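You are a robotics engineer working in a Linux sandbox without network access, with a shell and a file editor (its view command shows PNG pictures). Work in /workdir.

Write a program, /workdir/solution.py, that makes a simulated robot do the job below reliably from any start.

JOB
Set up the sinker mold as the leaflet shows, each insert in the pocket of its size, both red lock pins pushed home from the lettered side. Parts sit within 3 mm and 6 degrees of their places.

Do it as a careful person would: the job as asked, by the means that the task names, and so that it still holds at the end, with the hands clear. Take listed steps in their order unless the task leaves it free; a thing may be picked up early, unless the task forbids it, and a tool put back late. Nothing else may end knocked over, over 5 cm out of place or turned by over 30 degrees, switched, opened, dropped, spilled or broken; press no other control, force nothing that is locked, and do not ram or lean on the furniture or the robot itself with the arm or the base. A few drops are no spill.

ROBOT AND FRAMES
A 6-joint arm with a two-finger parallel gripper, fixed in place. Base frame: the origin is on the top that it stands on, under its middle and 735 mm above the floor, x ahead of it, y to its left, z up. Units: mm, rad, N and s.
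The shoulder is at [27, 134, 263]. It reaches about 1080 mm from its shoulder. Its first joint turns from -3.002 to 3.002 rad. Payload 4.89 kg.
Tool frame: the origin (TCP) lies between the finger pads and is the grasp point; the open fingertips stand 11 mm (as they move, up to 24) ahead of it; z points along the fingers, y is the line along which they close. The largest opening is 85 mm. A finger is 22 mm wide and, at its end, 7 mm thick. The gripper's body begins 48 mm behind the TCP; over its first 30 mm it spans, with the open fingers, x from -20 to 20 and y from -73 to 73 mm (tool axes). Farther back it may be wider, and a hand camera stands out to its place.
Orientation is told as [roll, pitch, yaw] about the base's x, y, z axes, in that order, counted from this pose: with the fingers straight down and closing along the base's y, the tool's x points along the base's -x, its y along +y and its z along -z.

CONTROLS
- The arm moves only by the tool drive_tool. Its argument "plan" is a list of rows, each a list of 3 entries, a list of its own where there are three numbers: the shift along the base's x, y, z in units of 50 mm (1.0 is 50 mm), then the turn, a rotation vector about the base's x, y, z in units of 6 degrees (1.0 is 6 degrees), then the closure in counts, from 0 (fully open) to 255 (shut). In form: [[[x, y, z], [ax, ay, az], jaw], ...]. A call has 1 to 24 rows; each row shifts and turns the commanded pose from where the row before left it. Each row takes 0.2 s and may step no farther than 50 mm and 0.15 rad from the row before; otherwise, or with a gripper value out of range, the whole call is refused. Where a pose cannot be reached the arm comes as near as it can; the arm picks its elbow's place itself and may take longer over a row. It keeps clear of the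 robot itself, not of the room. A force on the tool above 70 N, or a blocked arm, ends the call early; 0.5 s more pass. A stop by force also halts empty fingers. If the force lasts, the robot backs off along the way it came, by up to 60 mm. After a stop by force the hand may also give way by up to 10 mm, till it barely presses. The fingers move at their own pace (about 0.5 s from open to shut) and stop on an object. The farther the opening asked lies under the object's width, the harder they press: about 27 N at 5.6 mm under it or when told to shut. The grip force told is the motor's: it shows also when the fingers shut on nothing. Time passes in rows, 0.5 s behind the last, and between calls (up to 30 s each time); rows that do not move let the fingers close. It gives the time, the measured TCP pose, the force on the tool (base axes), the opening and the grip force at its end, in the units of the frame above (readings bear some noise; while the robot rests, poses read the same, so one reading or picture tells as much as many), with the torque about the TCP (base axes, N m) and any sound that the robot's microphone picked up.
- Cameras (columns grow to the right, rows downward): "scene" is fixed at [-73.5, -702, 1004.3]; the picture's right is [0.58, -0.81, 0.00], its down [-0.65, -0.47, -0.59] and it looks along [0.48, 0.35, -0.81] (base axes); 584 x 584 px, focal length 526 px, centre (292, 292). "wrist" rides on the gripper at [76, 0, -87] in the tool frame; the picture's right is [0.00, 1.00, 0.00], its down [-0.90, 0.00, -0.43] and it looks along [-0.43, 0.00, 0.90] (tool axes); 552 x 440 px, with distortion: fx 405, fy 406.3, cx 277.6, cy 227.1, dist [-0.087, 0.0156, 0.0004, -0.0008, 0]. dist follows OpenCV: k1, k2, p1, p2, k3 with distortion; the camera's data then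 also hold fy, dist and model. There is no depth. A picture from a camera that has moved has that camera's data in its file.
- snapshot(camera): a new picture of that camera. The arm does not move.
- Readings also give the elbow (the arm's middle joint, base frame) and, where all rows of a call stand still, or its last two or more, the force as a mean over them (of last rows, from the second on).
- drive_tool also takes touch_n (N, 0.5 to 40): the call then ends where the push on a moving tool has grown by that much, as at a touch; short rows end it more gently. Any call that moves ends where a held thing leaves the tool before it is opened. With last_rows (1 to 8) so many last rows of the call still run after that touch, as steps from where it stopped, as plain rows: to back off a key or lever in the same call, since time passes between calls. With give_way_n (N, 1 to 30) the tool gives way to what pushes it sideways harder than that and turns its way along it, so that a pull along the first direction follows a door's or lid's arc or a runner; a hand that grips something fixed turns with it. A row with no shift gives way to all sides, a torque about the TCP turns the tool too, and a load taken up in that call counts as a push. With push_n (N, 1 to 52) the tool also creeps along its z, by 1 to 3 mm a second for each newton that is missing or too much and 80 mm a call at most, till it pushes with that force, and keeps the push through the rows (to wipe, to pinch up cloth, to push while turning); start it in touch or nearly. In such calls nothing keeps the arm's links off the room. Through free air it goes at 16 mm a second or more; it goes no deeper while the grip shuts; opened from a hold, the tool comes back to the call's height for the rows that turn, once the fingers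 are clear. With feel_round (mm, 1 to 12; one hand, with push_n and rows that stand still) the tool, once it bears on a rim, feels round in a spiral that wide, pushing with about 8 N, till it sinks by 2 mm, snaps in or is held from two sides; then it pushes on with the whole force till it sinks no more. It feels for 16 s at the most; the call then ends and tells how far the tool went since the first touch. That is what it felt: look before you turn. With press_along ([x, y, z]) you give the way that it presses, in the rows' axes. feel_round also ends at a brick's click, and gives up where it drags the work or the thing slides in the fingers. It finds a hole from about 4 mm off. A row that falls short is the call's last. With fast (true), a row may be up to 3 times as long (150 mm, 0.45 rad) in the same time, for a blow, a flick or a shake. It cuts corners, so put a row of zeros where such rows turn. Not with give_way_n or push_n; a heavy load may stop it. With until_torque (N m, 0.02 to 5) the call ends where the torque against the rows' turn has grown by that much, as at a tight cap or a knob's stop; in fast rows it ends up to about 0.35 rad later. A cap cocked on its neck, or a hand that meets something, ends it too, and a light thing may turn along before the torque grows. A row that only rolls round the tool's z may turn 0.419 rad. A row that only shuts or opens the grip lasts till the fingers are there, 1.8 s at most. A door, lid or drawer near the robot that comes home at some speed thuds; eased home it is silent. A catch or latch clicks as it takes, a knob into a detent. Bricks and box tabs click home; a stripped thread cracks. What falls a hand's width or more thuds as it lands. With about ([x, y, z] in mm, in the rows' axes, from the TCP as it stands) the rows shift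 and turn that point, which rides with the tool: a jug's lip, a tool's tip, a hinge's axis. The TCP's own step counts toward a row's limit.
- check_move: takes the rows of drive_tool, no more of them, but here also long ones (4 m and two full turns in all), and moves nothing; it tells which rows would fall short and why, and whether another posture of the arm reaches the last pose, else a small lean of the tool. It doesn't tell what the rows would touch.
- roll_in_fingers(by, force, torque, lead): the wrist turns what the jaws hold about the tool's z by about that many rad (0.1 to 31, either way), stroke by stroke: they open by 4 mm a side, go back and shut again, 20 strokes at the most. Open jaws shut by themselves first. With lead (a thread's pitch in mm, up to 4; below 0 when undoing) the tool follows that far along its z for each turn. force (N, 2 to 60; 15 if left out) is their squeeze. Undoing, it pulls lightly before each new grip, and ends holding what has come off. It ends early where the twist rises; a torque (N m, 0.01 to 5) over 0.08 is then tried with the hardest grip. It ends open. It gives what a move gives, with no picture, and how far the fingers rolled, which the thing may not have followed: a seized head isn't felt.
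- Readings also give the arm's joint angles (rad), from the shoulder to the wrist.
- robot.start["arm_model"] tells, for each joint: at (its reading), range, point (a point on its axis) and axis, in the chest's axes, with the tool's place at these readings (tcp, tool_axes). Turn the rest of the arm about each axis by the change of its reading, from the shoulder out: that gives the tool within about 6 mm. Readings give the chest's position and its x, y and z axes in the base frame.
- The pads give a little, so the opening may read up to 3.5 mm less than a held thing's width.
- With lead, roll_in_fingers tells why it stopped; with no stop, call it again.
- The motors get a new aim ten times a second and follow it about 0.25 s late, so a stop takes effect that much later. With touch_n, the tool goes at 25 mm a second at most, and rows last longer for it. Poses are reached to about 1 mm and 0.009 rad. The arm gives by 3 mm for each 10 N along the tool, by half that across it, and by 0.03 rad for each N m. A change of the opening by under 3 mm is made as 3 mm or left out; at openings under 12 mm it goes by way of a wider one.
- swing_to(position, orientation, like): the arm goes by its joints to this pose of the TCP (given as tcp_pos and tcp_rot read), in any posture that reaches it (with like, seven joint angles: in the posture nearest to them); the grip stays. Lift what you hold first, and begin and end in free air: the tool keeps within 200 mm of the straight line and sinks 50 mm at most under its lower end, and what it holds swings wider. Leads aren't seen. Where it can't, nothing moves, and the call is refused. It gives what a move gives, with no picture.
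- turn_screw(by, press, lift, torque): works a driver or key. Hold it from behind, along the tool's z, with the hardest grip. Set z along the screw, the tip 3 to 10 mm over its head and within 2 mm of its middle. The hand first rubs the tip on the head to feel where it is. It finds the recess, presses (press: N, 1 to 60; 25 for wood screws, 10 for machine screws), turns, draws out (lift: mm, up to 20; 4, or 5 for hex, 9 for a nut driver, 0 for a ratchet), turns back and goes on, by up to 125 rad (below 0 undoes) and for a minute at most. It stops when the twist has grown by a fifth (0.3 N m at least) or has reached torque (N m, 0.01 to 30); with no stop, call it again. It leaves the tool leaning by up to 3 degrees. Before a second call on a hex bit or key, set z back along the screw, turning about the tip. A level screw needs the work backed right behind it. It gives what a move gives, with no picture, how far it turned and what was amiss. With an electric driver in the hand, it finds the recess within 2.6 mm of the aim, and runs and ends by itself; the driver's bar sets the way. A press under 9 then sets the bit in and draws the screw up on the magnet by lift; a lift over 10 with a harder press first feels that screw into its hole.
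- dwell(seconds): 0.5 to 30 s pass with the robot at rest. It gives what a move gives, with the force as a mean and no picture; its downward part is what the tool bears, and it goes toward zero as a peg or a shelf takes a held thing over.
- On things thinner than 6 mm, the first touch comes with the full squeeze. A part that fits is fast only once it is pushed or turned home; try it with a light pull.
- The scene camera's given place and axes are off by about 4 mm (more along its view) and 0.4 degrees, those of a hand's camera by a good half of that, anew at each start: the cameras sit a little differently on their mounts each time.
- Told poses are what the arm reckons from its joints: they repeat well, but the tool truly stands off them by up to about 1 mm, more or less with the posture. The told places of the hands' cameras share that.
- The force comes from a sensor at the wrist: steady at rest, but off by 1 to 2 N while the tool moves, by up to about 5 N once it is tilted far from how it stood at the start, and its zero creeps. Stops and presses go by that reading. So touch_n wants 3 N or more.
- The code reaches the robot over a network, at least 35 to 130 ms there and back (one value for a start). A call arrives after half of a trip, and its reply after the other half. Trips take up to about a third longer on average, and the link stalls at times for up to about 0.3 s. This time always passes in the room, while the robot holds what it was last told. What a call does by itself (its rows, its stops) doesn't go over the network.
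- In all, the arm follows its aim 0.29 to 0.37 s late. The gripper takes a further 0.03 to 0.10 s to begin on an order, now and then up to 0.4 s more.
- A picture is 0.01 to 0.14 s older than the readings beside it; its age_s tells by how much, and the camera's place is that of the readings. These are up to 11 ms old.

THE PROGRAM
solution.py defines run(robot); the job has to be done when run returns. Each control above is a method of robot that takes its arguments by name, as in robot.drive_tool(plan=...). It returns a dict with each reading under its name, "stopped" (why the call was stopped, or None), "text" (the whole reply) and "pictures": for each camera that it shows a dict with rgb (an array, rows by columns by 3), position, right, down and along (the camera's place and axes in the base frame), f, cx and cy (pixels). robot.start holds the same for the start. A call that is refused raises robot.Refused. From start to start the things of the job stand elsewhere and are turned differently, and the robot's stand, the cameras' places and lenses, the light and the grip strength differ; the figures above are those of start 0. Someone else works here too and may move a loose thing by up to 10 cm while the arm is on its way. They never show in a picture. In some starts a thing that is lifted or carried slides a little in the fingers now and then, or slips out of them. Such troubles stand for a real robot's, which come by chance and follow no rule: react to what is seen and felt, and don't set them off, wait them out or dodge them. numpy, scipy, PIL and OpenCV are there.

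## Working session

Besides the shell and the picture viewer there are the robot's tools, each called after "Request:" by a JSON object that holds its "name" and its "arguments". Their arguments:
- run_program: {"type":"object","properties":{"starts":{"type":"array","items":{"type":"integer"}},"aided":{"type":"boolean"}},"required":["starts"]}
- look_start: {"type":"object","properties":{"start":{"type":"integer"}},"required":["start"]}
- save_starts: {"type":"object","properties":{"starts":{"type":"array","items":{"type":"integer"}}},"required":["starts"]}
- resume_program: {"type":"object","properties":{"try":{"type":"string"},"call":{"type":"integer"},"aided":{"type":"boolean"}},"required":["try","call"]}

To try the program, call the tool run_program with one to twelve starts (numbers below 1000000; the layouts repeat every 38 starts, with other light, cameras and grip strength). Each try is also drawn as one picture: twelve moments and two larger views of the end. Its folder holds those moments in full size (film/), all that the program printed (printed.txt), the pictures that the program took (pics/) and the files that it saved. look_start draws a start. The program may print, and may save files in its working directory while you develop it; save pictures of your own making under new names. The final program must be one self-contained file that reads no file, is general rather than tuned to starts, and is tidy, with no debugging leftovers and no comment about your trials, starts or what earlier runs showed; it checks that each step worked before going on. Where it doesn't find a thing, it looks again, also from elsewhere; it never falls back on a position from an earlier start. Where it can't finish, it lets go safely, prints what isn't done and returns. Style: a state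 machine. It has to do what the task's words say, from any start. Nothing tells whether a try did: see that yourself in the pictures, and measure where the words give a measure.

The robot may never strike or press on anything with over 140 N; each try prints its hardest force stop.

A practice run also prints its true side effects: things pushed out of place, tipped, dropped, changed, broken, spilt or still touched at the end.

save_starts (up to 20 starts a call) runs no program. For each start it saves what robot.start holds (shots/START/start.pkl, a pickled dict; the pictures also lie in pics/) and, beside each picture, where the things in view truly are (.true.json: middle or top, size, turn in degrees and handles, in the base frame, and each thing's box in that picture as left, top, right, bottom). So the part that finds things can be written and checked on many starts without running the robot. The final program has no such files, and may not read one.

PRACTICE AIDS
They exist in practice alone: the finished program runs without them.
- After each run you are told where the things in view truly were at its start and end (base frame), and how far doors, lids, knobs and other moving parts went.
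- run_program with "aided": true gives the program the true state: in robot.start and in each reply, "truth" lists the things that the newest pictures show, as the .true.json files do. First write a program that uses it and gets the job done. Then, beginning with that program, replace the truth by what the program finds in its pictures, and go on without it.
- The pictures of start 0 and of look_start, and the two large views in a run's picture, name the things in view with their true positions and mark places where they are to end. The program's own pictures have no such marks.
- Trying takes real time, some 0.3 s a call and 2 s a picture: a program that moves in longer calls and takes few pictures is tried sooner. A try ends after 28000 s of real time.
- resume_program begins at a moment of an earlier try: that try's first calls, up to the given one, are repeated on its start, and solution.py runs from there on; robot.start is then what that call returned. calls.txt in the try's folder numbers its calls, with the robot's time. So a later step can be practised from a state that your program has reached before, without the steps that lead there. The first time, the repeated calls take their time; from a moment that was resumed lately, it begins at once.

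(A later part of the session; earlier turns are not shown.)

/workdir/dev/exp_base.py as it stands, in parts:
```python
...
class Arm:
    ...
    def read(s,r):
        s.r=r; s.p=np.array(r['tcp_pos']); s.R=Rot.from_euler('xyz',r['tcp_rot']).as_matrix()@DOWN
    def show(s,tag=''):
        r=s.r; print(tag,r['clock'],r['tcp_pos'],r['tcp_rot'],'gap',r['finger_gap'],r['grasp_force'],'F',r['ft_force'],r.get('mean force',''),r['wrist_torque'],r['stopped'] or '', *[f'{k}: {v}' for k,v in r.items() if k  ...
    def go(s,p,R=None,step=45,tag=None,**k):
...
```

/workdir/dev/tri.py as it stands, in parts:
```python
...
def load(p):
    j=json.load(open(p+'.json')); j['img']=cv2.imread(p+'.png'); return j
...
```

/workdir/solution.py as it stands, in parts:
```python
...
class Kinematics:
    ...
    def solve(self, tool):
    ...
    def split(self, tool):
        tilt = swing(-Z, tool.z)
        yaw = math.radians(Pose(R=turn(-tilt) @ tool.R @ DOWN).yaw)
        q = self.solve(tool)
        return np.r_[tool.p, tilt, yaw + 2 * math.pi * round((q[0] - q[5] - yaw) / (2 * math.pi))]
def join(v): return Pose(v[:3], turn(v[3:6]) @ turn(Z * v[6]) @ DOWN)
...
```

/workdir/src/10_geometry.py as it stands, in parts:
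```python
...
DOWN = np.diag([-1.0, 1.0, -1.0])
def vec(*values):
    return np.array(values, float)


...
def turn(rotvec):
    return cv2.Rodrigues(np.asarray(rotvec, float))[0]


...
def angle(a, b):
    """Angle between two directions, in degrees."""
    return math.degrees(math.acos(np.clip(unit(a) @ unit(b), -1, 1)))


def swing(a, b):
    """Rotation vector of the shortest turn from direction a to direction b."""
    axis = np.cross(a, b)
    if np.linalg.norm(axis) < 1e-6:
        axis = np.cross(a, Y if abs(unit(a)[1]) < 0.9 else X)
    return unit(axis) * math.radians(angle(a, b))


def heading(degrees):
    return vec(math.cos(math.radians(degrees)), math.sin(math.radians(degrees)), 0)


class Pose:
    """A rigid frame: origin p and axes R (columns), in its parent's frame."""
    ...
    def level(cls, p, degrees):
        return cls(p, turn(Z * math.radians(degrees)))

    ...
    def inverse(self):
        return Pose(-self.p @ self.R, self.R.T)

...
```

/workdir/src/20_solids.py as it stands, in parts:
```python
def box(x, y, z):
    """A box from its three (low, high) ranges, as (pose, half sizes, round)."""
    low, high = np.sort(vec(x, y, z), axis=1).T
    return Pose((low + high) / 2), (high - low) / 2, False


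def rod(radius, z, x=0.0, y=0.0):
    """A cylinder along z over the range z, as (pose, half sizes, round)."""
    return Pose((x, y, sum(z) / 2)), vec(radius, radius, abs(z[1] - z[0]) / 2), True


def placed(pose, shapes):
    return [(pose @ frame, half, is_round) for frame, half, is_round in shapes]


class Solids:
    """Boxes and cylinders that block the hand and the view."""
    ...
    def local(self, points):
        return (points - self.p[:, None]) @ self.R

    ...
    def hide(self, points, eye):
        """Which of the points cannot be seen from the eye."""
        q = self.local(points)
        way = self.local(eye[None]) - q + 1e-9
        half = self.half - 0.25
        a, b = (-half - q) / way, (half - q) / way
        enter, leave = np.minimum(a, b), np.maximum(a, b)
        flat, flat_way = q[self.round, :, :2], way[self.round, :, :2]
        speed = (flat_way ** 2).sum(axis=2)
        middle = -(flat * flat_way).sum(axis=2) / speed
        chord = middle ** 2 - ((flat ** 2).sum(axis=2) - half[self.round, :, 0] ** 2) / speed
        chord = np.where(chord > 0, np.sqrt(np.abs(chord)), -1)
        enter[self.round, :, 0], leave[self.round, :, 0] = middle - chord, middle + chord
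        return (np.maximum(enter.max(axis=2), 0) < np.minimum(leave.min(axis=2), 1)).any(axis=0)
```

View /workdir/view/a.png

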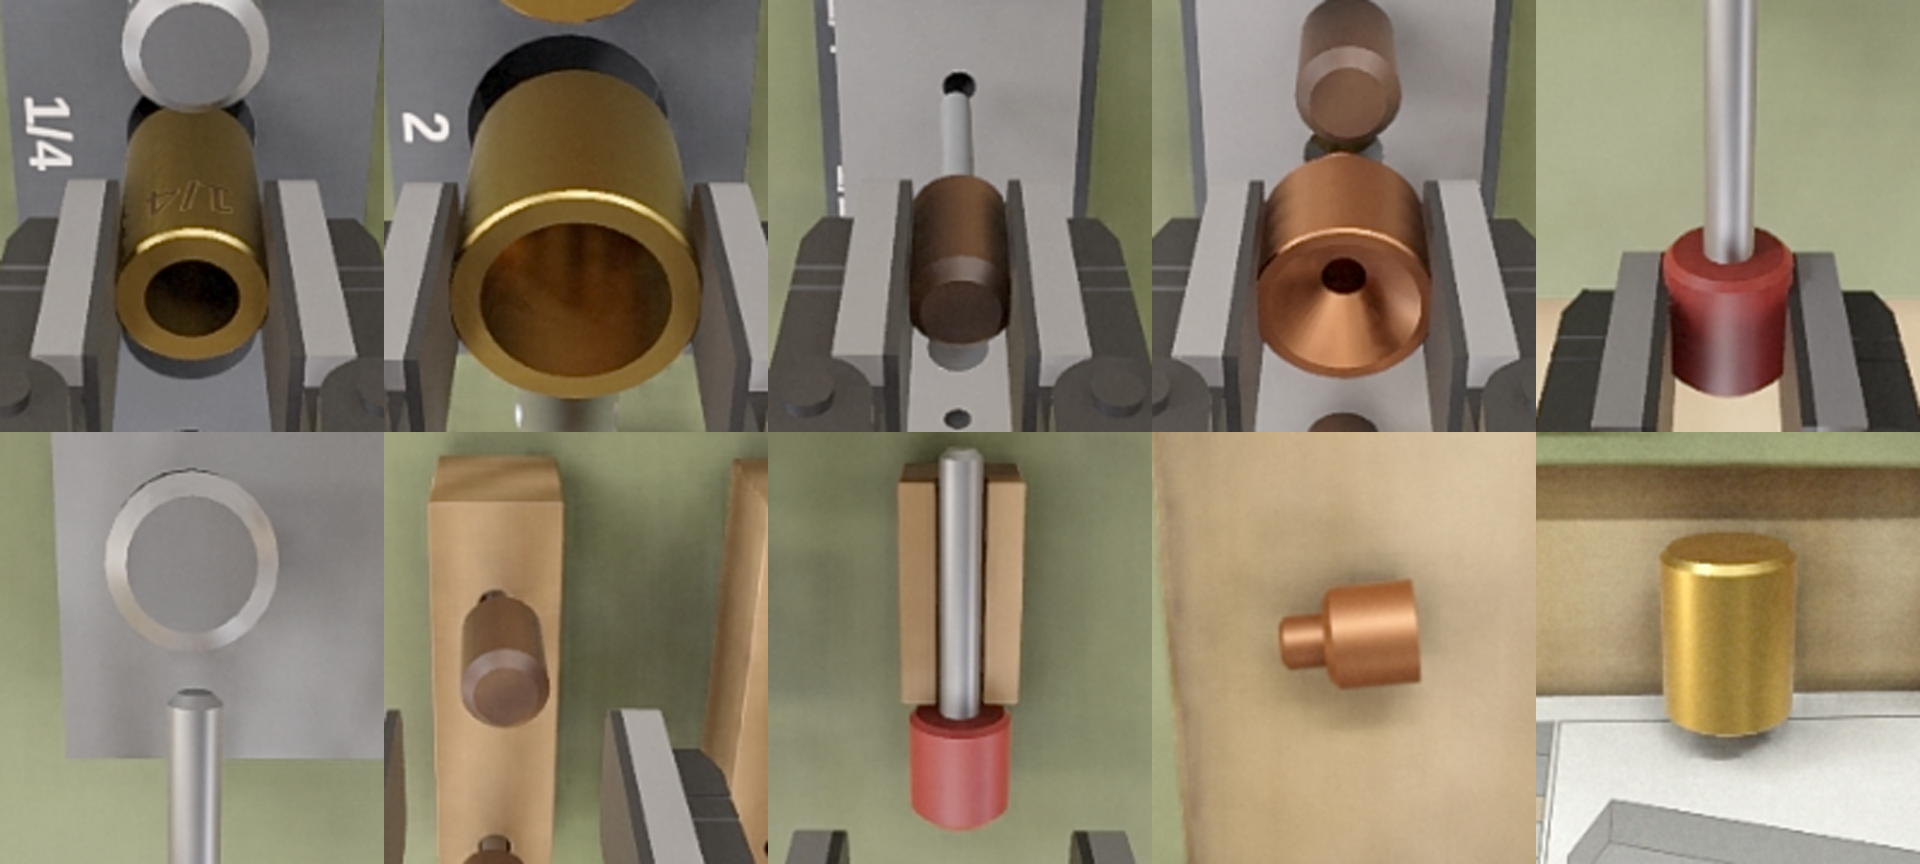

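```bash
cd /workdir; sed -i 's/half = self.half - 0.25/half = np.maximum(self.half - 1.0, 0.5)/' src/20_solids.py
cat > src/30_kinds.py <<'E'


# ---------------------------------------------------------------- the things of the job

def ring(radius, z, x=0.0):
    t = np.linspace(0, 2 * math.pi, 36, endpoint=False)
    return np.c_[x + radius * np.cos(t), radius * np.sin(t), np.full(36, z)]


def corners(shape):
    frame, half, _ = shape
    return frame(half * vec(*itertools.product((-1, 1), repeat=3)))


def top_face(shape):
    return corners(shape)[[1, 3, 7, 5]]


class Kind:
    """A thing's shape in its own frame: solids, convex point clouds for its outline, loops seen from +z."""

    def __init__(self, name, colour, shapes, clouds, loops=(), width=0.0, hold=0.0):
        self.name, self.colour, self.shapes, self.clouds, self.loops = name, colour, shapes, clouds, loops
        self.width, self.hold = width, hold
        self.points = np.vstack(clouds)
        self.length = self.points[:, 2].max()
        self.middle = Z * self.length / 2


def turned(name, colour, pieces, bores, hold):
    """A turned part, tip at its origin, from pieces (radius, start, end, start's chamfer, end's chamfer)."""
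    shapes = [rod(r, (a, b)) for r, a, b, _, _ in pieces]
    clouds = [np.vstack([ring(r - ca, a), ring(r, a + ca), ring(r, b - cb), ring(r - cb, b)])
              for r, a, b, ca, cb in pieces]
    return Kind(name, colour, shapes, clouds, [ring(*bore) for bore in bores], 2 * pieces[-1][0], hold)


def flat(name, colour, slab, holes, **more):
    top = slab[0].p[2] + slab[1][2]
    return Kind(name, colour, [slab], [corners(slab)], [top_face(slab)] + [ring(r, top, x) for x, r in holes], **more)


POCKETS, POSTS = (-60, -20, 20, 60), (-94, 94)
INSERTS = [turned(f"{size} oz insert", "brass", [(r, 0, 36, 1.2, 0.8)], [(r - 4, 36)], 28)
           for size, r in (("1/4", 10), ("1/2", 12), ("1", 14), ("2", 16))]
LOCK_PIN = turned("lock pin", "red", [(3.5, 0, 40, 1.2, 0), (8, 40, 58, 1, 1.5)], [], 49)
CORE_PIN = turned("core pin", "brown", [(2.5, 0, 36, 1, 0), (7, 36, 58, 1, 2)], [], 49)
CUP = turned("pouring cup", "copper", [(6, 0, 10, 1, 0), (11, 10, 30, 1, 0.4)], [], 23)
PLATE = flat("sprue plate", "steel", box((-108, 108), (-22, 22), (0, 12)),
             [(x, 3) for x in POCKETS] + [(x, 8.5) for x in POSTS] + [(0, 6.5)], width=44, hold=6)
BLOCK = flat("mold block", "slate", box((-108, 108), (-30, 30), (0, 30)),
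             [(x, kind.width / 2 + 0.5) for x, kind in zip(POCKETS, INSERTS)])
BLOCK.shapes += [rod(8, (30, 76), x) for x in POSTS]
BLOCK.clouds += [np.vstack([ring(8, 30, x), ring(8, 74, x), ring(6, 76, x)]) for x in POSTS]

BOARD_TOP = 12.0
BOARD = flat("board", "green", box((-280, 280), (-140, 140), (0, BOARD_TOP)), [])


class Thing:
    def __init__(self, kind, pose):
        self.kind, self.pose = kind, pose

    middle = property(lambda self: self.pose(self.kind.middle))
    shapes = property(lambda self: placed(self.pose, self.kind.shapes))
    tilt = property(lambda self: angle(self.pose.z, Z))
E
cat > src/40_view.py <<'E'


# ---------------------------------------------------------------- pictures and edge fitting

class View:
    """A picture with its camera. error holds the camera's shift (mm), turn and zoom (hundredths)."""

    def __init__(self, picture, error, hand=()):
        self.rgb = cv2.GaussianBlur(np.asarray(picture["rgb"], np.float32), (0, 0), 0.7)
        self.told = Pose(picture["position"], np.c_[picture["right"], picture["down"], picture["along"]])
        self.focal = vec(picture["f"], picture.get("fy", picture["f"]))
        self.centre = vec(picture["cx"], picture["cy"])
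        self.dist = np.array(picture.get("dist", np.zeros(5)), float)
        self.error, self.hand = error, list(hand)

    @property
    def camera(self):
        return self.told @ Pose(self.error[:3], turn(self.error[3:6] / 100))

    def project(self, points):
        q = self.camera.local(points)
        depth = np.maximum(q[:, 2], 1.0)
        x, y = np.clip(q[:, 0] / depth, -1.5, 1.5), np.clip(q[:, 1] / depth, -1.5, 1.5)
        k1, k2, p1, p2, k3 = self.dist
        rr = x * x + y * y
        grow = 1 + rr * (k1 + rr * (k2 + rr * k3))
        bent = np.c_[x * grow + 2 * p1 * x * y + p2 * (rr + 2 * x * x), y * grow + p1 * (rr + 2 * y * y) + 2 * p2 * x * y]
        return bent * self.focal * (1 + self.error[6] / 100) + self.centre

    def on_level(self, pixel, z):
        """The point at height z that a pixel shows."""
        plain = (np.asarray(pixel, float) - self.centre) / self.focal / (1 + self.error[6] / 100)
        camera = self.camera
        ray = camera.R @ np.r_[cv2.undistortPoints(plain[None, None], np.eye(3), self.dist).ravel(), 1]
        return camera.p + ray * (z - camera.p[2]) / min(ray[2], -1e-3)

    def sees(self, points, shapes=(), border=4):
        pixels = self.project(points)
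        seen = ((pixels > border) & (pixels < vec(*self.rgb.shape[1::-1]) - 1 - border)).all(axis=1)
        shapes = list(shapes) + self.hand
        if shapes and seen.any():
            seen[seen] = ~Solids(shapes).hide(points[seen], self.camera.p)
        return seen

    def sample(self, pixels, picture=None):
        pixels = pixels.astype(np.float32)
        return cv2.remap(self.rgb if picture is None else picture, pixels[..., 0], pixels[..., 1], cv2.INTER_LINEAR)

    def outline(self, thing, others):
        """Points on the thing's visible edges, and the edges' normals in the picture."""
        loops = [thing.pose(cloud) for cloud in thing.kind.clouds]
        loops = [cloud[cv2.convexHull(self.project(cloud).astype(np.float32), returnPoints=False).ravel()]
                 for cloud in loops]
        if angle(thing.pose.z, self.camera.p - thing.pose(Z * thing.kind.length)) < 80:
            loops += [thing.pose(loop) for loop in thing.kind.loops]
        spacing = max(1.2, np.ptp(thing.kind.points) / 80)
        points, ahead = [], []
        for loop in loops:
            loop = np.vstack([loop, loop[:1]])
            along = np.r_[0, np.cumsum(np.linalg.norm(np.diff(loop, axis=0), axis=1))]
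            steps = np.arange(spacing / 2, along[-1], spacing)
            points.append(np.transpose([np.interp(steps, along, column) for column in loop.T]))
            ahead.append(np.transpose([np.interp(steps + 0.2, along, column) for column in loop.T]))
        points, ahead = np.vstack(points), np.vstack(ahead)
        seen = self.sees(points, list(others) + thing.shapes)
        way = self.project(ahead[seen]) - self.project(points[seen])
        return points[seen], way[:, ::-1] * (1, -1) / (np.linalg.norm(way, axis=1, keepdims=True) + 1e-9)

    def edges(self, pixels, normals, reach):
        """Along each normal: the offset of the clearest edge within reach, and how clear it is (0 to 1)."""
        steps = np.arange(-round(reach) - 1.5, round(reach) + 1.6, 0.5)
        colours = self.sample(pixels[:, None] + normals[:, None] * steps[:, None])
        change = np.linalg.norm(colours[:, 3:] - colours[:, :-3], axis=2)
        change /= 25 + 0.5 * (colours[:, 3:] + colours[:, :-3]).max(axis=2)
        steps = steps[:-3] + 0.75
        before, here, after = change[:, :-2], change[:, 1:-1], change[:, 2:]
        merit = np.where((here >= before) & (here >= after), here, 0) / (1 + (steps[1:-1] / reach) ** 2)
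        rows, best = np.arange(len(pixels)), merit.argmax(axis=1)
        before, here, after = before[rows, best], here[rows, best], after[rows, best]
        between = np.clip(0.25 * (before - after) / np.minimum(before - 2 * here + after, -1e-6), -0.5, 0.5)
        return steps[1:-1][best] + between, np.clip((merit[rows, best] - 0.015) / 0.06, 0, 1)


def support(thing, views, others=()):
    """The share of the thing's visible edges that the pictures bear out, and the number of points tested."""
    marks = [np.zeros(0)]
    for view in views:
        points, normals = view.outline(thing, others)
        if len(points):
            offset, clear = view.edges(view.project(points), normals, 2)
            marks.append(clear * np.exp(-offset ** 2 / 1.5))
    marks = np.concatenate(marks)
    return marks.sum() / max(len(marks), 20), len(marks)


def fit(thing, views, slack, others=(), axes=np.eye(3), reaches=(8, 5, 3, 2, 2), calibrate=False):
    """The thing moved till its edges lie on those of the pictures.

    slack tells how far it may well be off, along (mm) and about (degrees) the given axes.
    With calibrate, the error of the views' camera is fitted too.
    """
    slack = np.r_[slack[:3], np.radians(slack[3:]), [1.5] * 3 + [0.6] * 3 + [0.3] if calibrate else []]
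    total = np.r_[np.zeros(6), views[0].error if calibrate else []]
    for reach in reaches:
        slopes, offsets, weights = [np.zeros((0, len(slack)))], [[]], [[]]
        for view in views:
            points, normals = view.outline(thing, others)
            if not len(points):
                continue
            pixels = view.project(points)
            offset, clear = view.edges(pixels, normals, reach)
            slope = np.transpose([((view.project(points + 0.1 * axis) - pixels) * normals).sum(axis=1) / 0.1
                                  for axis in axes.T])
            columns = [slope, np.cross((points - thing.middle) @ axes, slope)]
            for i in range(7 * calibrate):
                view.error[i] += 0.05
                columns.append(((view.project(points) - pixels) * normals).sum(axis=1, keepdims=True) / 0.05)
                view.error[i] -= 0.05
            slopes.append(np.hstack(columns))
            offsets.append(offset)
            weights.append(clear)
        slopes, offsets, weights = np.vstack(slopes), np.concatenate(offsets), np.concatenate(weights)
        step = np.zeros(len(slack))
        for scale in (reach, reach / 2, reach / 4, reach / 4):
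            weighted = slopes.T * (0.5 * weights / (1 + ((offsets - slopes @ step) / scale) ** 2))
            step = np.linalg.solve(weighted @ slopes + np.diag(slack ** -2.0), weighted @ offsets - total / slack ** 2)
        total += step
        R = turn(axes @ step[3:6]) @ thing.pose.R
        thing = Thing(thing.kind, Pose(thing.middle + axes @ step[:3] - R @ thing.kind.middle, R))
        if calibrate:
            views[0].error += step[6:]
    return thing
E
cat > src/25_hand.py <<'E'


# ---------------------------------------------------------------- the hand's shape

def finger_tip(gap):
    """How far the fingertips stand ahead of the TCP at this opening."""
    return math.sqrt(56.8 ** 2 - (gap / 2 - 5.44) ** 2) - 32.6


def finger_shapes(gap):
    """The fingers and their links as boxes in the tool's frame."""
    tip, inner = finger_tip(gap), gap / 2
    shapes = []
    for side in (-1, 1):
        shapes.append(box((-11.5, 11.5), (side * inner, side * (inner + 8)), (tip - 38, tip + 0.5)))
        shapes.append(box((-9, 9), (side * inner, side * (inner + 18)), (tip - 50, tip - 8)))
        shapes.append(box((-15, 15), (side * (inner + 4), side * (inner + 27)), (tip - 60, tip - 30)))
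        shapes.append(box((-20, 20), (side * (inner + 10), side * (50 + 0.6 * inner)), (-70, tip - 42)))
    return shapes
E
cat > dev/lib.py <<'E'
import glob, json, os, sys, time
_src=''.join(open(f).read() for f in sorted(glob.glob('/workdir/src/*.py')))
exec(compile(_src,'solution','exec'),globals())
np.set_printoptions(precision=2,suppress=True,linewidth=170)
CAM=Pose((76,0,-87),np.array([[0,1,0],[-.9026,0,-.4304],[-.4304,0,.9026]]).T)
def loadpic(p):
    j=json.load(open(p[:-4]+'.json')); j['rgb']=cv2.imread(p)[:,:,::-1].copy(); return j
def mkview(p,error,gap=85):
    v=View(loadpic(p),error); v.path=p
    if 'wrist' in p:
        v.tool=v.told@CAM.inverse(); v.hand=placed(v.tool,finger_shapes(gap))
    return v
def draw(v,things,others=(),sc=2,crop=None,gamma=0.75,hand=False):
    im=cv2.imread(v.path); im=(255*(im/255.)**gamma).astype(np.uint8); im=cv2.resize(im,None,fx=sc,fy=sc,interpolation=cv2.INTER_CUBIC)
    for t in things:
        P,_=v.outline(t,list(others)+[s for o in things if o is not t for s in o.shapes])
        for u in v.project(P): cv2.circle(im,tuple(np.round((u+.5)*sc-.5).astype(int)),1,(255,0,255) ,-1)
    if hand:
        for s in v.hand:
            h=cv2.convexHull(v.project(corners(s)).astype(np.float32)); cv2.polylines(im,[np.round(h*sc).astype(np.int32)],True,(0,255,255),1)
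    if crop is not None:
        if isinstance(crop,int):
            c=v.project(things[0].middle[None])[0]; crop=(c[0]-crop,c[1]-crop,c[0]+crop,c[1]+crop)
        x0,y0,x1,y1=[max(0,int(a*sc)) for a in crop]; im=im[y0:y1,x0:x1]
    return im
def sheet(ims,n,out='view/a.png'):
    H=max(i.shape[0] for i in ims); W=max(i.shape[1] for i in ims)
    ims=[cv2.copyMakeBorder(i,0,H-i.shape[0],0,W-i.shape[1],0) for i in ims]
    while len(ims)%n: ims.append(np.zeros_like(ims[0]))
    cv2.imwrite(out,np.vstack([np.hstack(ims[i:i+n]) for i in range(0,len(ims),n)]))
def run010(s):
    L=json.load(open(f'runs/010_start{s}/log.json')); P=sorted(glob.glob(f'runs/010_start{s}/pics/*_wrist.png'))[1:]
    err=np.zeros(7); T={}
    for l,p in zip(L,P):
        l['view']=mkview(p,err)
        for t in l['truth']: T.setdefault(t['name'],[]).append(t)
    return L,T,err
E
cat > dev/t1.py <<'E'
import sys; sys.path.insert(0,'dev')
from lib import *
for s in (5,6,12,17,19,22,23,26,28,29,33):
    L,T,err=run010(s); V=[l['view'] for l in L if l['tag']=='block']
    t=T['mold block'][-1]; b=Thing(BLOCK,Pose.level([t['centre'][0]+1,t['centre'][1]-1,12],t['yaw']+.5))
    t0=time.time(); s0=support(b,V)
    b=fit(b,V,(5,5,.3,.1,.1,3),calibrate=True,reaches=(10,8,5,3,2,2,2))
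    print(s,b.pose.p-t['centre']+[0,0,38],round(b.pose.yaw-t['yaw'],2),err,np.round(s0[0],2),np.round(support(b,V),2),round(time.time()-t0,2))
sheet([draw(v,[b],sc=1.15,hand=True) for v in V]+[draw(mkview(f'runs/008_start1/pics/{k}_wrist.png',np.zeros(7),g),[],sc=1.15,hand=True) for k,g in(('015',20),('146',44),('237',14))],3)
E
python dev/t1.py
```

```text
5 [-0.92 -0.96  0.14] -0.05 [-0.98  0.74  4.23  0.18  0.1  -0.42 -0.15] 0.36 [   0.91 1773.  ] 0.16
6 [-0.73  0.15 -0.07] 0.41 [ 0.09  2.16 -0.68  0.47  0.25 -0.59 -0.24] 0.23 [   0.82 1777.  ] 0.15
12 [-1.03 -0.64 -0.15] -0.23 [-0.52  0.29 -3.91 -0.01 -0.14  0.04 -0.21] 0.29 [   0.91 1812.  ] 0.15
17 [-0.2  -0.51 -0.23] 0.29 [ 0.23  3.3  -4.83  0.1   0.3  -0.   -0.57] 0.2 [   0.84 1786.  ] 0.14
19 [ 0.35  0.15 -0.04] -0.14 [-1.48 -1.27 -1.79 -0.05 -0.36  0.79 -0.34] 0.3 [   0.91 1840.  ] 0.14
22 [ 0.66  1.33 -0.05] 0.13 [ 1.2   1.92 -0.68 -0.24  0.12 -0.51 -0.18] 0.16 [   0.81 1781.  ] 0.14
23 [ 0.21 -0.11 -0.02] 0.29 [-0.48  1.21  0.08  0.13  0.05 -0.02 -0.22] 0.31 [   0.83 1778.  ] 0.13
26 [-0.72 -0.1  -0.13] 0.25 [ 1.32  1.42 -2.98 -0.01  0.42 -0.34 -0.38] 0.14 [   0.87 1780.  ] 0.13
28 [-0.39  0.78 -0.08] 0.22 [ 1.36  1.37 -1.55  0.02  0.23 -0.76 -0.25] 0.21 [   0.91 1780.  ] 0.14
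29 [ 0.08  0.33 -0.22] 0.02 [-0.32  2.98 -4.65 -0.33 -0.04  0.04 -0.51] 0.24 [   0.87 1789.  ] 0.13
33 [ 0.15  0.43 -0.12] -0.33 [ 0.06  1.35 -3.   -0.22  0.14  0.12  0.01] 0.22 [   0.89 1797.  ] 0.14
```

View /workdir/view/a.png

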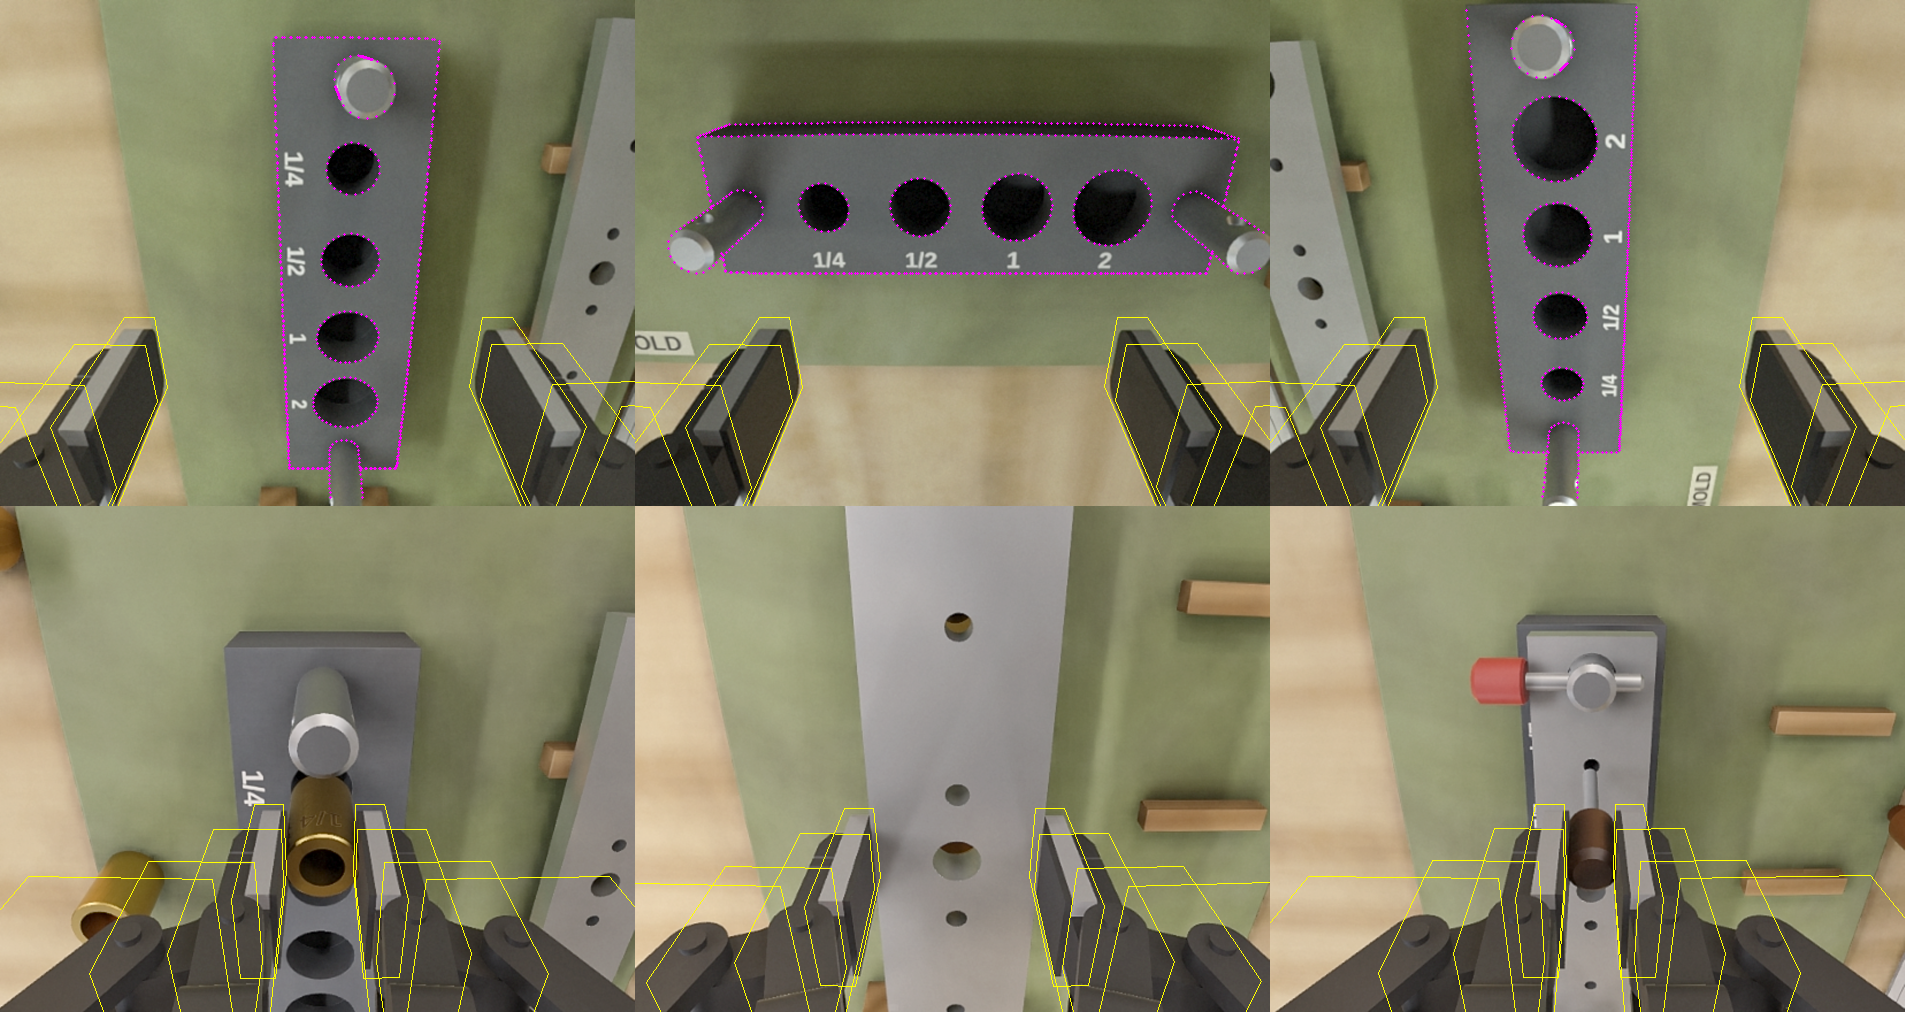

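```bash
cd /workdir; sed -i 's/\[1.5\] \* 3 + \[0.6\] \* 3 + \[0.3\] if calibrate/[2, 2, 4, 0.5, 0.5, 0.5, 0.1] if calibrate/' src/40_view.py; python dev/t1.py
cat > dev/t2.py <<'E'
import sys; sys.path.insert(0,'dev')
from lib import *
err=np.zeros(7)
V=[mkview(f'runs/004_start1/pics/{k:03d}_wrist.png',err) for k in (0,3,25,27,34,41,17,19)]
b=fit(Thing(BLOCK,Pose.level([495,-347,12],0)),V,(5,5,.3,.1,.1,3),calibrate=True,reaches=(10,8,5,3,2,2,2))
print(b.pose.p,b.pose.yaw,err,support(b,V))
ims=[]
def hand(k,kind,ztop,R=None):
    v=mkview(f'runs/008_start1/pics/{k:03d}_wrist.png',err,kind.width)
    if R is None: h=Pose((0,0,ztop),DOWN)
    else: h=Pose((54,0,ztop),R)
    t=Thing(kind,v.tool@h); s0=support(t,[v],b.shapes)
    for sl in ((1.0,.4,1,1,4,4),(3,3,3,4,4,4)):
        f=fit(t,[v],sl,b.shapes,axes=v.tool.R); g=v.tool.inverse()@f.pose
        print(k,kind.name,g.p-h.p,np.degrees(swing(h.z,g.z)),np.round(s0[0],2),np.round(support(f,[v],b.shapes),2),end='  |  ')
    print()
    ims.append(draw(v,[f],b.shapes,sc=2.2,crop=(200,110 if R is not None else 180,360,330 if R is not None else 370)))
for k,kind in zip((15,48,81,114),INSERTS): hand(k,kind,45)
for k in (237,268,298,327): hand(k,CORE_PIN,64)
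hand(357,CUP,38); hand(353,CUP,38)
for k in (178,208): hand(k,LOCK_PIN,15,turn(-Y*math.pi/2))
sheet(ims,6)
E
python dev/t2.py
```

```text
5 [-0.92 -0.96  0.02] -0.07 [-0.96  0.65  4.17  0.16  0.09 -0.38 -0.05] 0.36 [   0.91 1773.  ] 0.14
6 [-0.72  0.14 -0.03] 0.35 [ 0.25  2.15 -1.11  0.44  0.18 -0.49 -0.03] 0.23 [   0.82 1777.  ] 0.12
12 [-1.03 -0.65 -0.03] -0.22 [-0.55  0.34 -4.42 -0.02 -0.12  0.02 -0.02] 0.29 [   0.91 1812.  ] 0.13
17 [-0.17 -0.53 -0.06] 0.25 [ 0.29  3.31 -6.04  0.05  0.28  0.07 -0.05] 0.2 [   0.84 1788.  ] 0.15
19 [0.34 0.13 0.  ] -0.04 [-1.74 -1.24 -2.36 -0.06 -0.24  0.62 -0.05] 0.3 [   0.9 1840. ] 0.16
22 [ 0.67  1.32 -0.02] 0.04 [ 1.37  1.94 -1.02 -0.24  0.05 -0.38 -0.02] 0.16 [   0.81 1781.  ] 0.12
23 [ 0.21 -0.11 -0.01] 0.3 [-0.51  1.18 -0.29  0.1   0.06 -0.04 -0.03] 0.31 [   0.82 1778.  ] 0.13
26 [-0.71 -0.11 -0.03] 0.18 [ 1.5   1.45 -3.74 -0.03  0.34 -0.24 -0.04] 0.14 [   0.87 1780.  ] 0.13
28 [-0.38  0.77 -0.03] 0.13 [ 1.53  1.38 -2.03  0.    0.15 -0.62 -0.03] 0.21 [   0.91 1779.  ] 0.13
29 [ 0.08  0.31 -0.06] 0.03 [-0.33  3.   -5.72 -0.37 -0.03  0.03 -0.05] 0.24 [   0.87 1790.  ] 0.13
33 [ 0.15  0.43 -0.02] -0.33 [ 0.07  1.42 -3.13 -0.21  0.13  0.12  0.02] 0.22 [   0.89 1797.  ] 0.13
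[ 494.15 -346.17   10.91] 0.07544328952907575 [-0.97  1.57 -1.48  0.23  0.43 -0.53 -0.08] (np.float64(0.8979705901563411), 2126)
15 1/4 oz insert [-0.08  0.26  0.34] [-0.    0.63  0.  ] 0.63 [  0.82 141.  ]  |  15 1/4 oz insert [-0.23  0.29  0.62] [-0.04  0.69  0.  ] 0.63 [  0.82 140.  ]  |  
48 1/2 oz insert [0.05 0.08 0.55] [0.25 0.92 0.  ] 0.71 [  0.81 161.  ]  |  48 1/2 oz insert [-0.07  0.09  0.82] [0.27 1.03 0.  ] 0.71 [  0.81 161.  ]  |  
81 1 oz insert [-0.14  0.19 -0.33] [0.14 0.66 0.  ] 0.51 [  0.86 182.  ]  |  81 1 oz insert [-0.14  0.19 -0.37] [0.16 0.63 0.  ] 0.51 [  0.86 182.  ]  |  
114 2 oz insert [ 0.17  0.31 -0.83] [-0.1   0.56  0.  ] 0.44 [  0.88 203.  ]  |  114 2 oz insert [ 0.23  0.34 -0.95] [-0.14  0.53  0.  ] 0.44 [  0.88 203.  ]  |  
237 core pin [ 0.07 -0.06  0.86] [0.35 0.28 0.  ] 0.64 [  0.73 120.  ]  |  237 core pin [0.21 0.05 0.7 ] [-0.23  0.28  0.  ] 0.64 [  0.71 120.  ]  |  
268 core pin [-0.75  0.3   0.64] [-0.31 -1.66 -0.  ] 0.53 [  0.76 118.  ]  |  268 core pin [ 1.74  0.46 -4.91] [-1.42 -4.08 -0.  ] 0.53 [  0.67 116.  ]  |  
298 core pin [-0.68  0.08 -0.32] [-0.01  1.11  0.  ] 0.53 [  0.76 120.  ]  |  298 core pin [-1.05  0.13  0.46] [-0.07  1.42  0.  ] 0.53 [  0.77 120.  ]  |  
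327 core pin [-0.48 -0.15  0.07] [0.24 0.97 0.  ] 0.57 [  0.78 120.  ]  |  327 core pin [-0.69 -0.11  0.47] [0.02 1.12 0.  ] 0.57 [  0.78 120.  ]  |  
357 pouring cup [ 0.73  0.22 -1.74] [0.19 1.16 0.  ] 0.5 [  0.83 100.  ]  |  357 pouring cup [ 0.94  0.22 -2.4 ] [0.21 0.26 0.  ] 0.5 [ 0.86 99.  ]  |  
353 pouring cup [ 0.58  0.29 -1.69] [0.01 0.8  0.  ] 0.5 [  0.82 100.  ]  |  353 pouring cup [ 0.82  0.37 -2.41] [-0.22 -0.16 -0.  ] 0.5 [ 0.86 99.  ]  |  
178 lock pin [-0.3  -0.46  0.44] [-0.    0.35 -1.02] 0.47 [  0.55 149.  ]  |  178 lock pin [-1.48 -0.26  3.38] [-0.   -1.25 -0.74] 0.47 [  0.6 148. ]  |  
208 lock pin [-1.39 -0.08  0.45] [-0.    1.19 -0.46] 0.39 [  0.5 150. ]  |  208 lock pin [-2.3   0.13  4.47] [-0.   -2.08 -0.14] 0.39 [  0.59 148.  ]  |  
```

View /workdir/view/a.png

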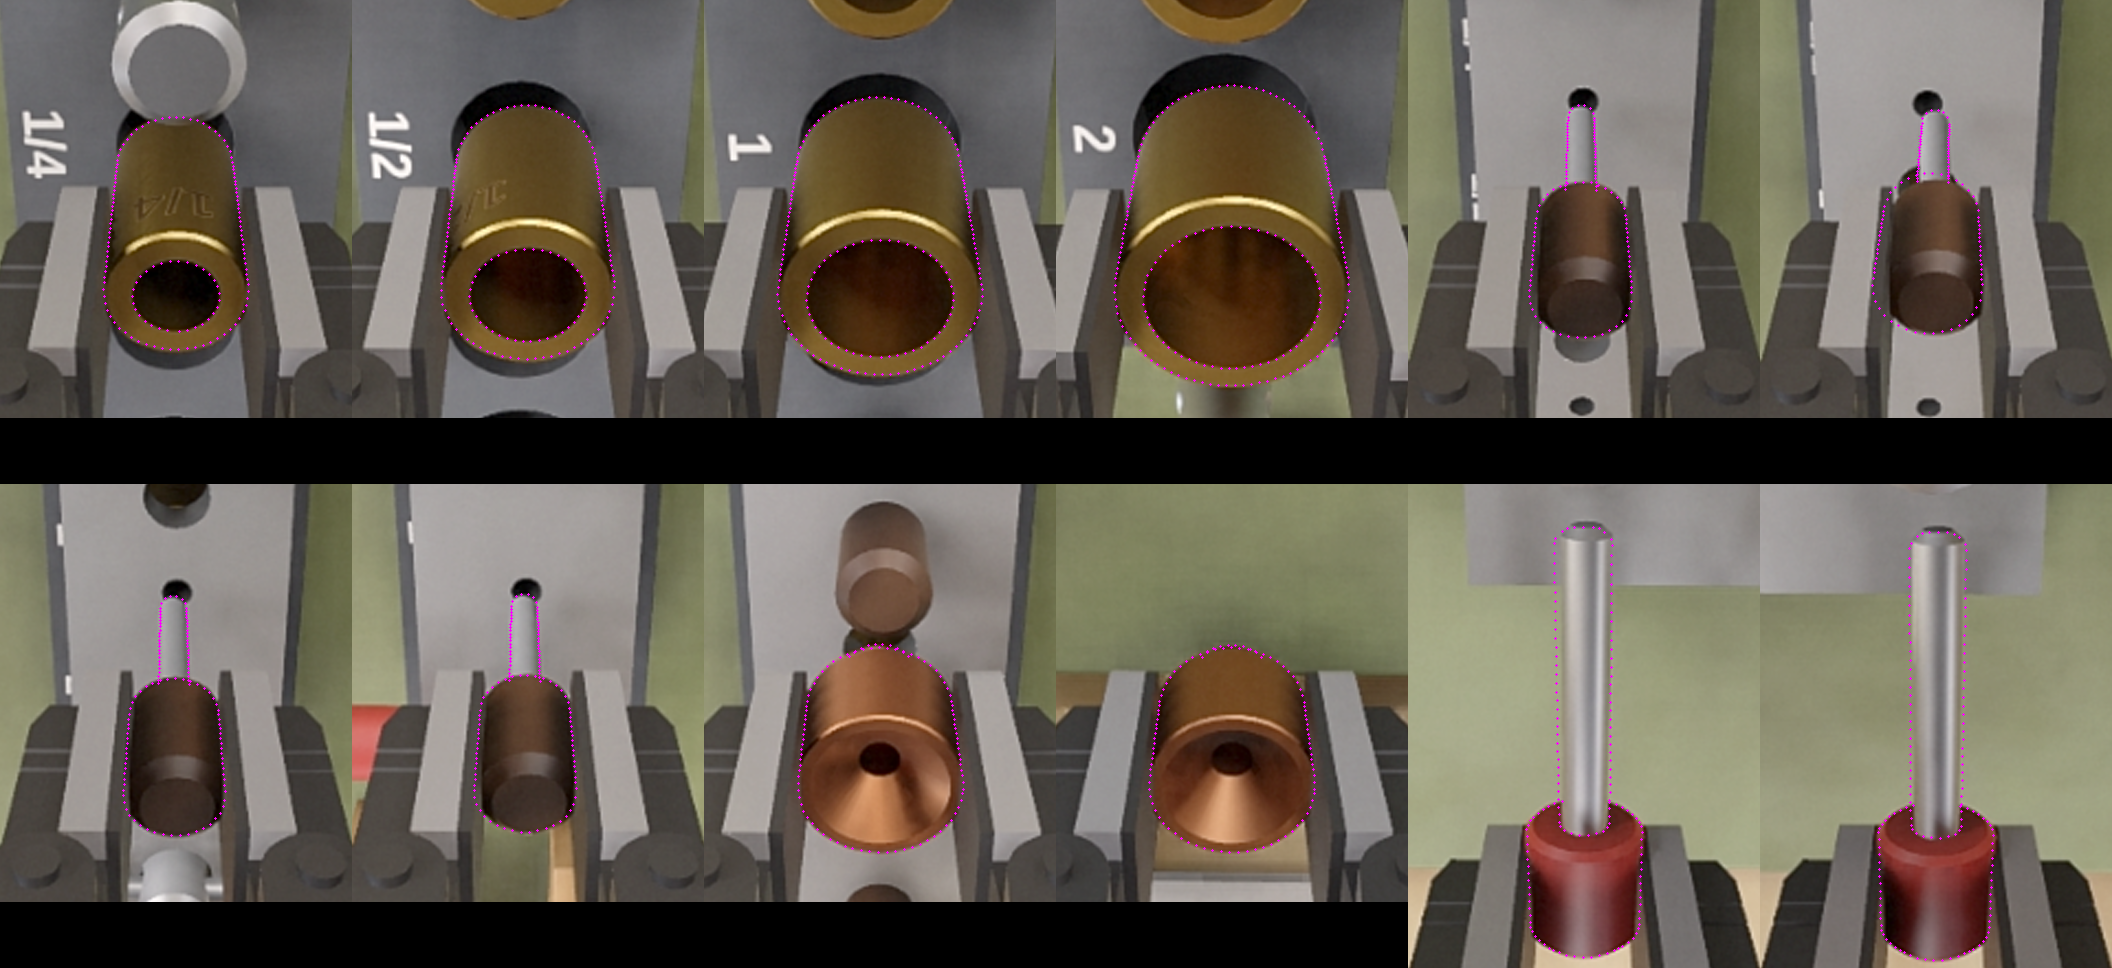

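```bash
cd /workdir; cat > dev/t3.py <<'E'
import sys; sys.path.insert(0,'dev')
from lib import *
import pickle
D={}
for s in (5,6,12,17,19,22,23,26,28,29,33):
    L,T,err=run010(s); V=[l['view'] for l in L if l['tag']=='block']
    t=T['mold block'][-1]; b=Thing(BLOCK,Pose.level([t['centre'][0],t['centre'][1],12],t['yaw']))
    b=fit(b,V,(5,5,.3,.1,.1,3),calibrate=True,reaches=(10,8,5,3,2,2,2)); D[s]=(L,T,b)
err=vec(-0.97,1.57,-1.48,0.23,0.43,-0.53,-0.08)
def resid(t,v,others=()):
    P,n=v.outline(t,others); o,c=v.edges(v.project(P),n,2); return (c*np.exp(-o**2/0.6)).sum()/max(len(P),1)
def tune(make,x0,cases,names,steps):
    x=np.array(x0,float)
    def cost(x):
        k=make(x); return np.mean([np.mean([resid(f,v) for v in V]) for f,V in ((fit(Thing(k,p),V,sl,axes=ax,reaches=(4,2,2)),V) for p,V,sl,ax in cases)])
    best=cost(x)
    for st in (2,1,1,.5):
        for i in range(len(x)):
            for d in (-1,1):
                while True:
                    y=x.copy(); y[i]+=d*st*steps[i]; c=cost(y)
                    if c>best+1e-4: x,best=y,c
                    else: break
    print(dict(zip(names,np.round(x,2))),best,cost(np.array(x0,float)))
def inhand(k,w,h):
    v=mkview(f'runs/008_start1/pics/{k:03d}_wrist.png',err,w); return (v.tool@h,[v],(.7,.4,.7,1,4,4),v.tool.R)
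cases=[inhand(k,22,Pose((0,0,38),DOWN)) for k in (353,357)]
for s,(L,T,b) in D.items():
    V=[l for l in L if l['tag']=='pouring cup']
    if not V: continue
    t=[t for t in V[0]['truth'] if t['name']=='pouring cup'][0]; V=[l['view'] for l in V]
    ax=Z if t['tilt']==0 else heading(t['yaw']+(90 if s in(12,19,29) else -90))
    ax=Z if t['tilt']==0 else max((heading(a) for a in range(0,360,10)),key=lambda a:support(fit(Thing(CUP,Pose.along(t['centre']-15*a,a)),V[:1],(2,2,.5,1,1,5),reaches=(4,2)),V[:1])[0])
    cases.append((Pose.along(t['centre']-15*ax,ax),V[:1],(2,2,.5,.5,.5,5),np.eye(3)))
tune(lambda x:turned('c','c',[(x[0],0,x[1],x[2],0),(x[3],x[1],x[4],x[5],x[6])],[],1),(6,10,1,11,30,1,.4),cases,'rs zs cs rb L cb ct'.split(),(.1,.3,.3,.1,.3,.3,.3))
up=[c for c in cases if abs(c[0].z[2])>.9]
tune(lambda x:turned('c','c',[(6,0,10,1,0),(11,10,30,1,.4)],[(x[0],30)],1),(10,),up,['rim'],(.2,))
R=turn(-Y*math.pi/2)
cases=[inhand(k,16,Pose((54,0,15),R)) for k in (173,178,203,208)]
for k,x in((169,295),(199,695)):
    v=mkview(f'runs/008_start1/pics/{k:03d}_wrist.png',err,30); cases.append((Pose.along((x,-206,27),-Y),[v],(2,2,.5,.5,.5,3),np.eye(3)))
tune(lambda x:turned('c','c',[(x[0],0,x[1],x[2],0),(x[3],x[1],x[4],x[5],x[6])],[],1),(3,40,1.2,8,58,1,1.5),cases,'rs zs cs rb L cb ct'.split(),(.1,.3,.3,.1,.3,.3,.3))
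cases=[inhand(k,14,Pose((0,0,64),DOWN)) for k in (233,237,263,293,298,323,327)]
for k,x in((229,(675,-386)),(259,(729,-387)),(289,(675,-326)),(319,(730,-326))):
    v=mkview(f'runs/008_start1/pics/{k:03d}_wrist.png',err,28); cases.append((Pose((*x,16)),[v],(2,2,.5,2,2,3),np.eye(3)))
tune(lambda x:turned('c','c',[(x[0],0,x[1],x[2],0),(x[3],x[1],x[4],x[5],x[6])],[],1),(2.5,36,1,7,58,1,2),cases,'rs zs cs rb L cb ct'.split(),(.1,.3,.3,.1,.3,.3,.3))
E
time python dev/t3.py
```

```text
{'rs': np.float64(5.9), 'zs': np.float64(10.0), 'cs': np.float64(1.3), 'rb': np.float64(11.2), 'L': np.float64(30.0), 'cb': np.float64(1.3), 'ct': np.float64(-0.2)} 0.7948314347065293 0.6213560871815349
{'rim': np.float64(9.5)} 0.5985018771730206 0.4949504109531299
{'rs': np.float64(3.05), 'zs': np.float64(40.45), 'cs': np.float64(1.35), 'rb': np.float64(8.1), 'L': np.float64(58.0), 'cb': np.float64(1.3), 'ct': np.float64(1.65)} 0.7141593092247369 0.6096847747743873
{'rs': np.float64(2.5), 'zs': np.float64(35.7), 'cs': np.float64(1.3), 'rb': np.float64(6.7), 'L': np.float64(58.6), 'cb': np.float64(1.0), 'ct': np.float64(2.0)} 0.580930032903149 0.48578420051563725
real	0m18.225s
user	0m17.753s
sys	0m0.530s
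```

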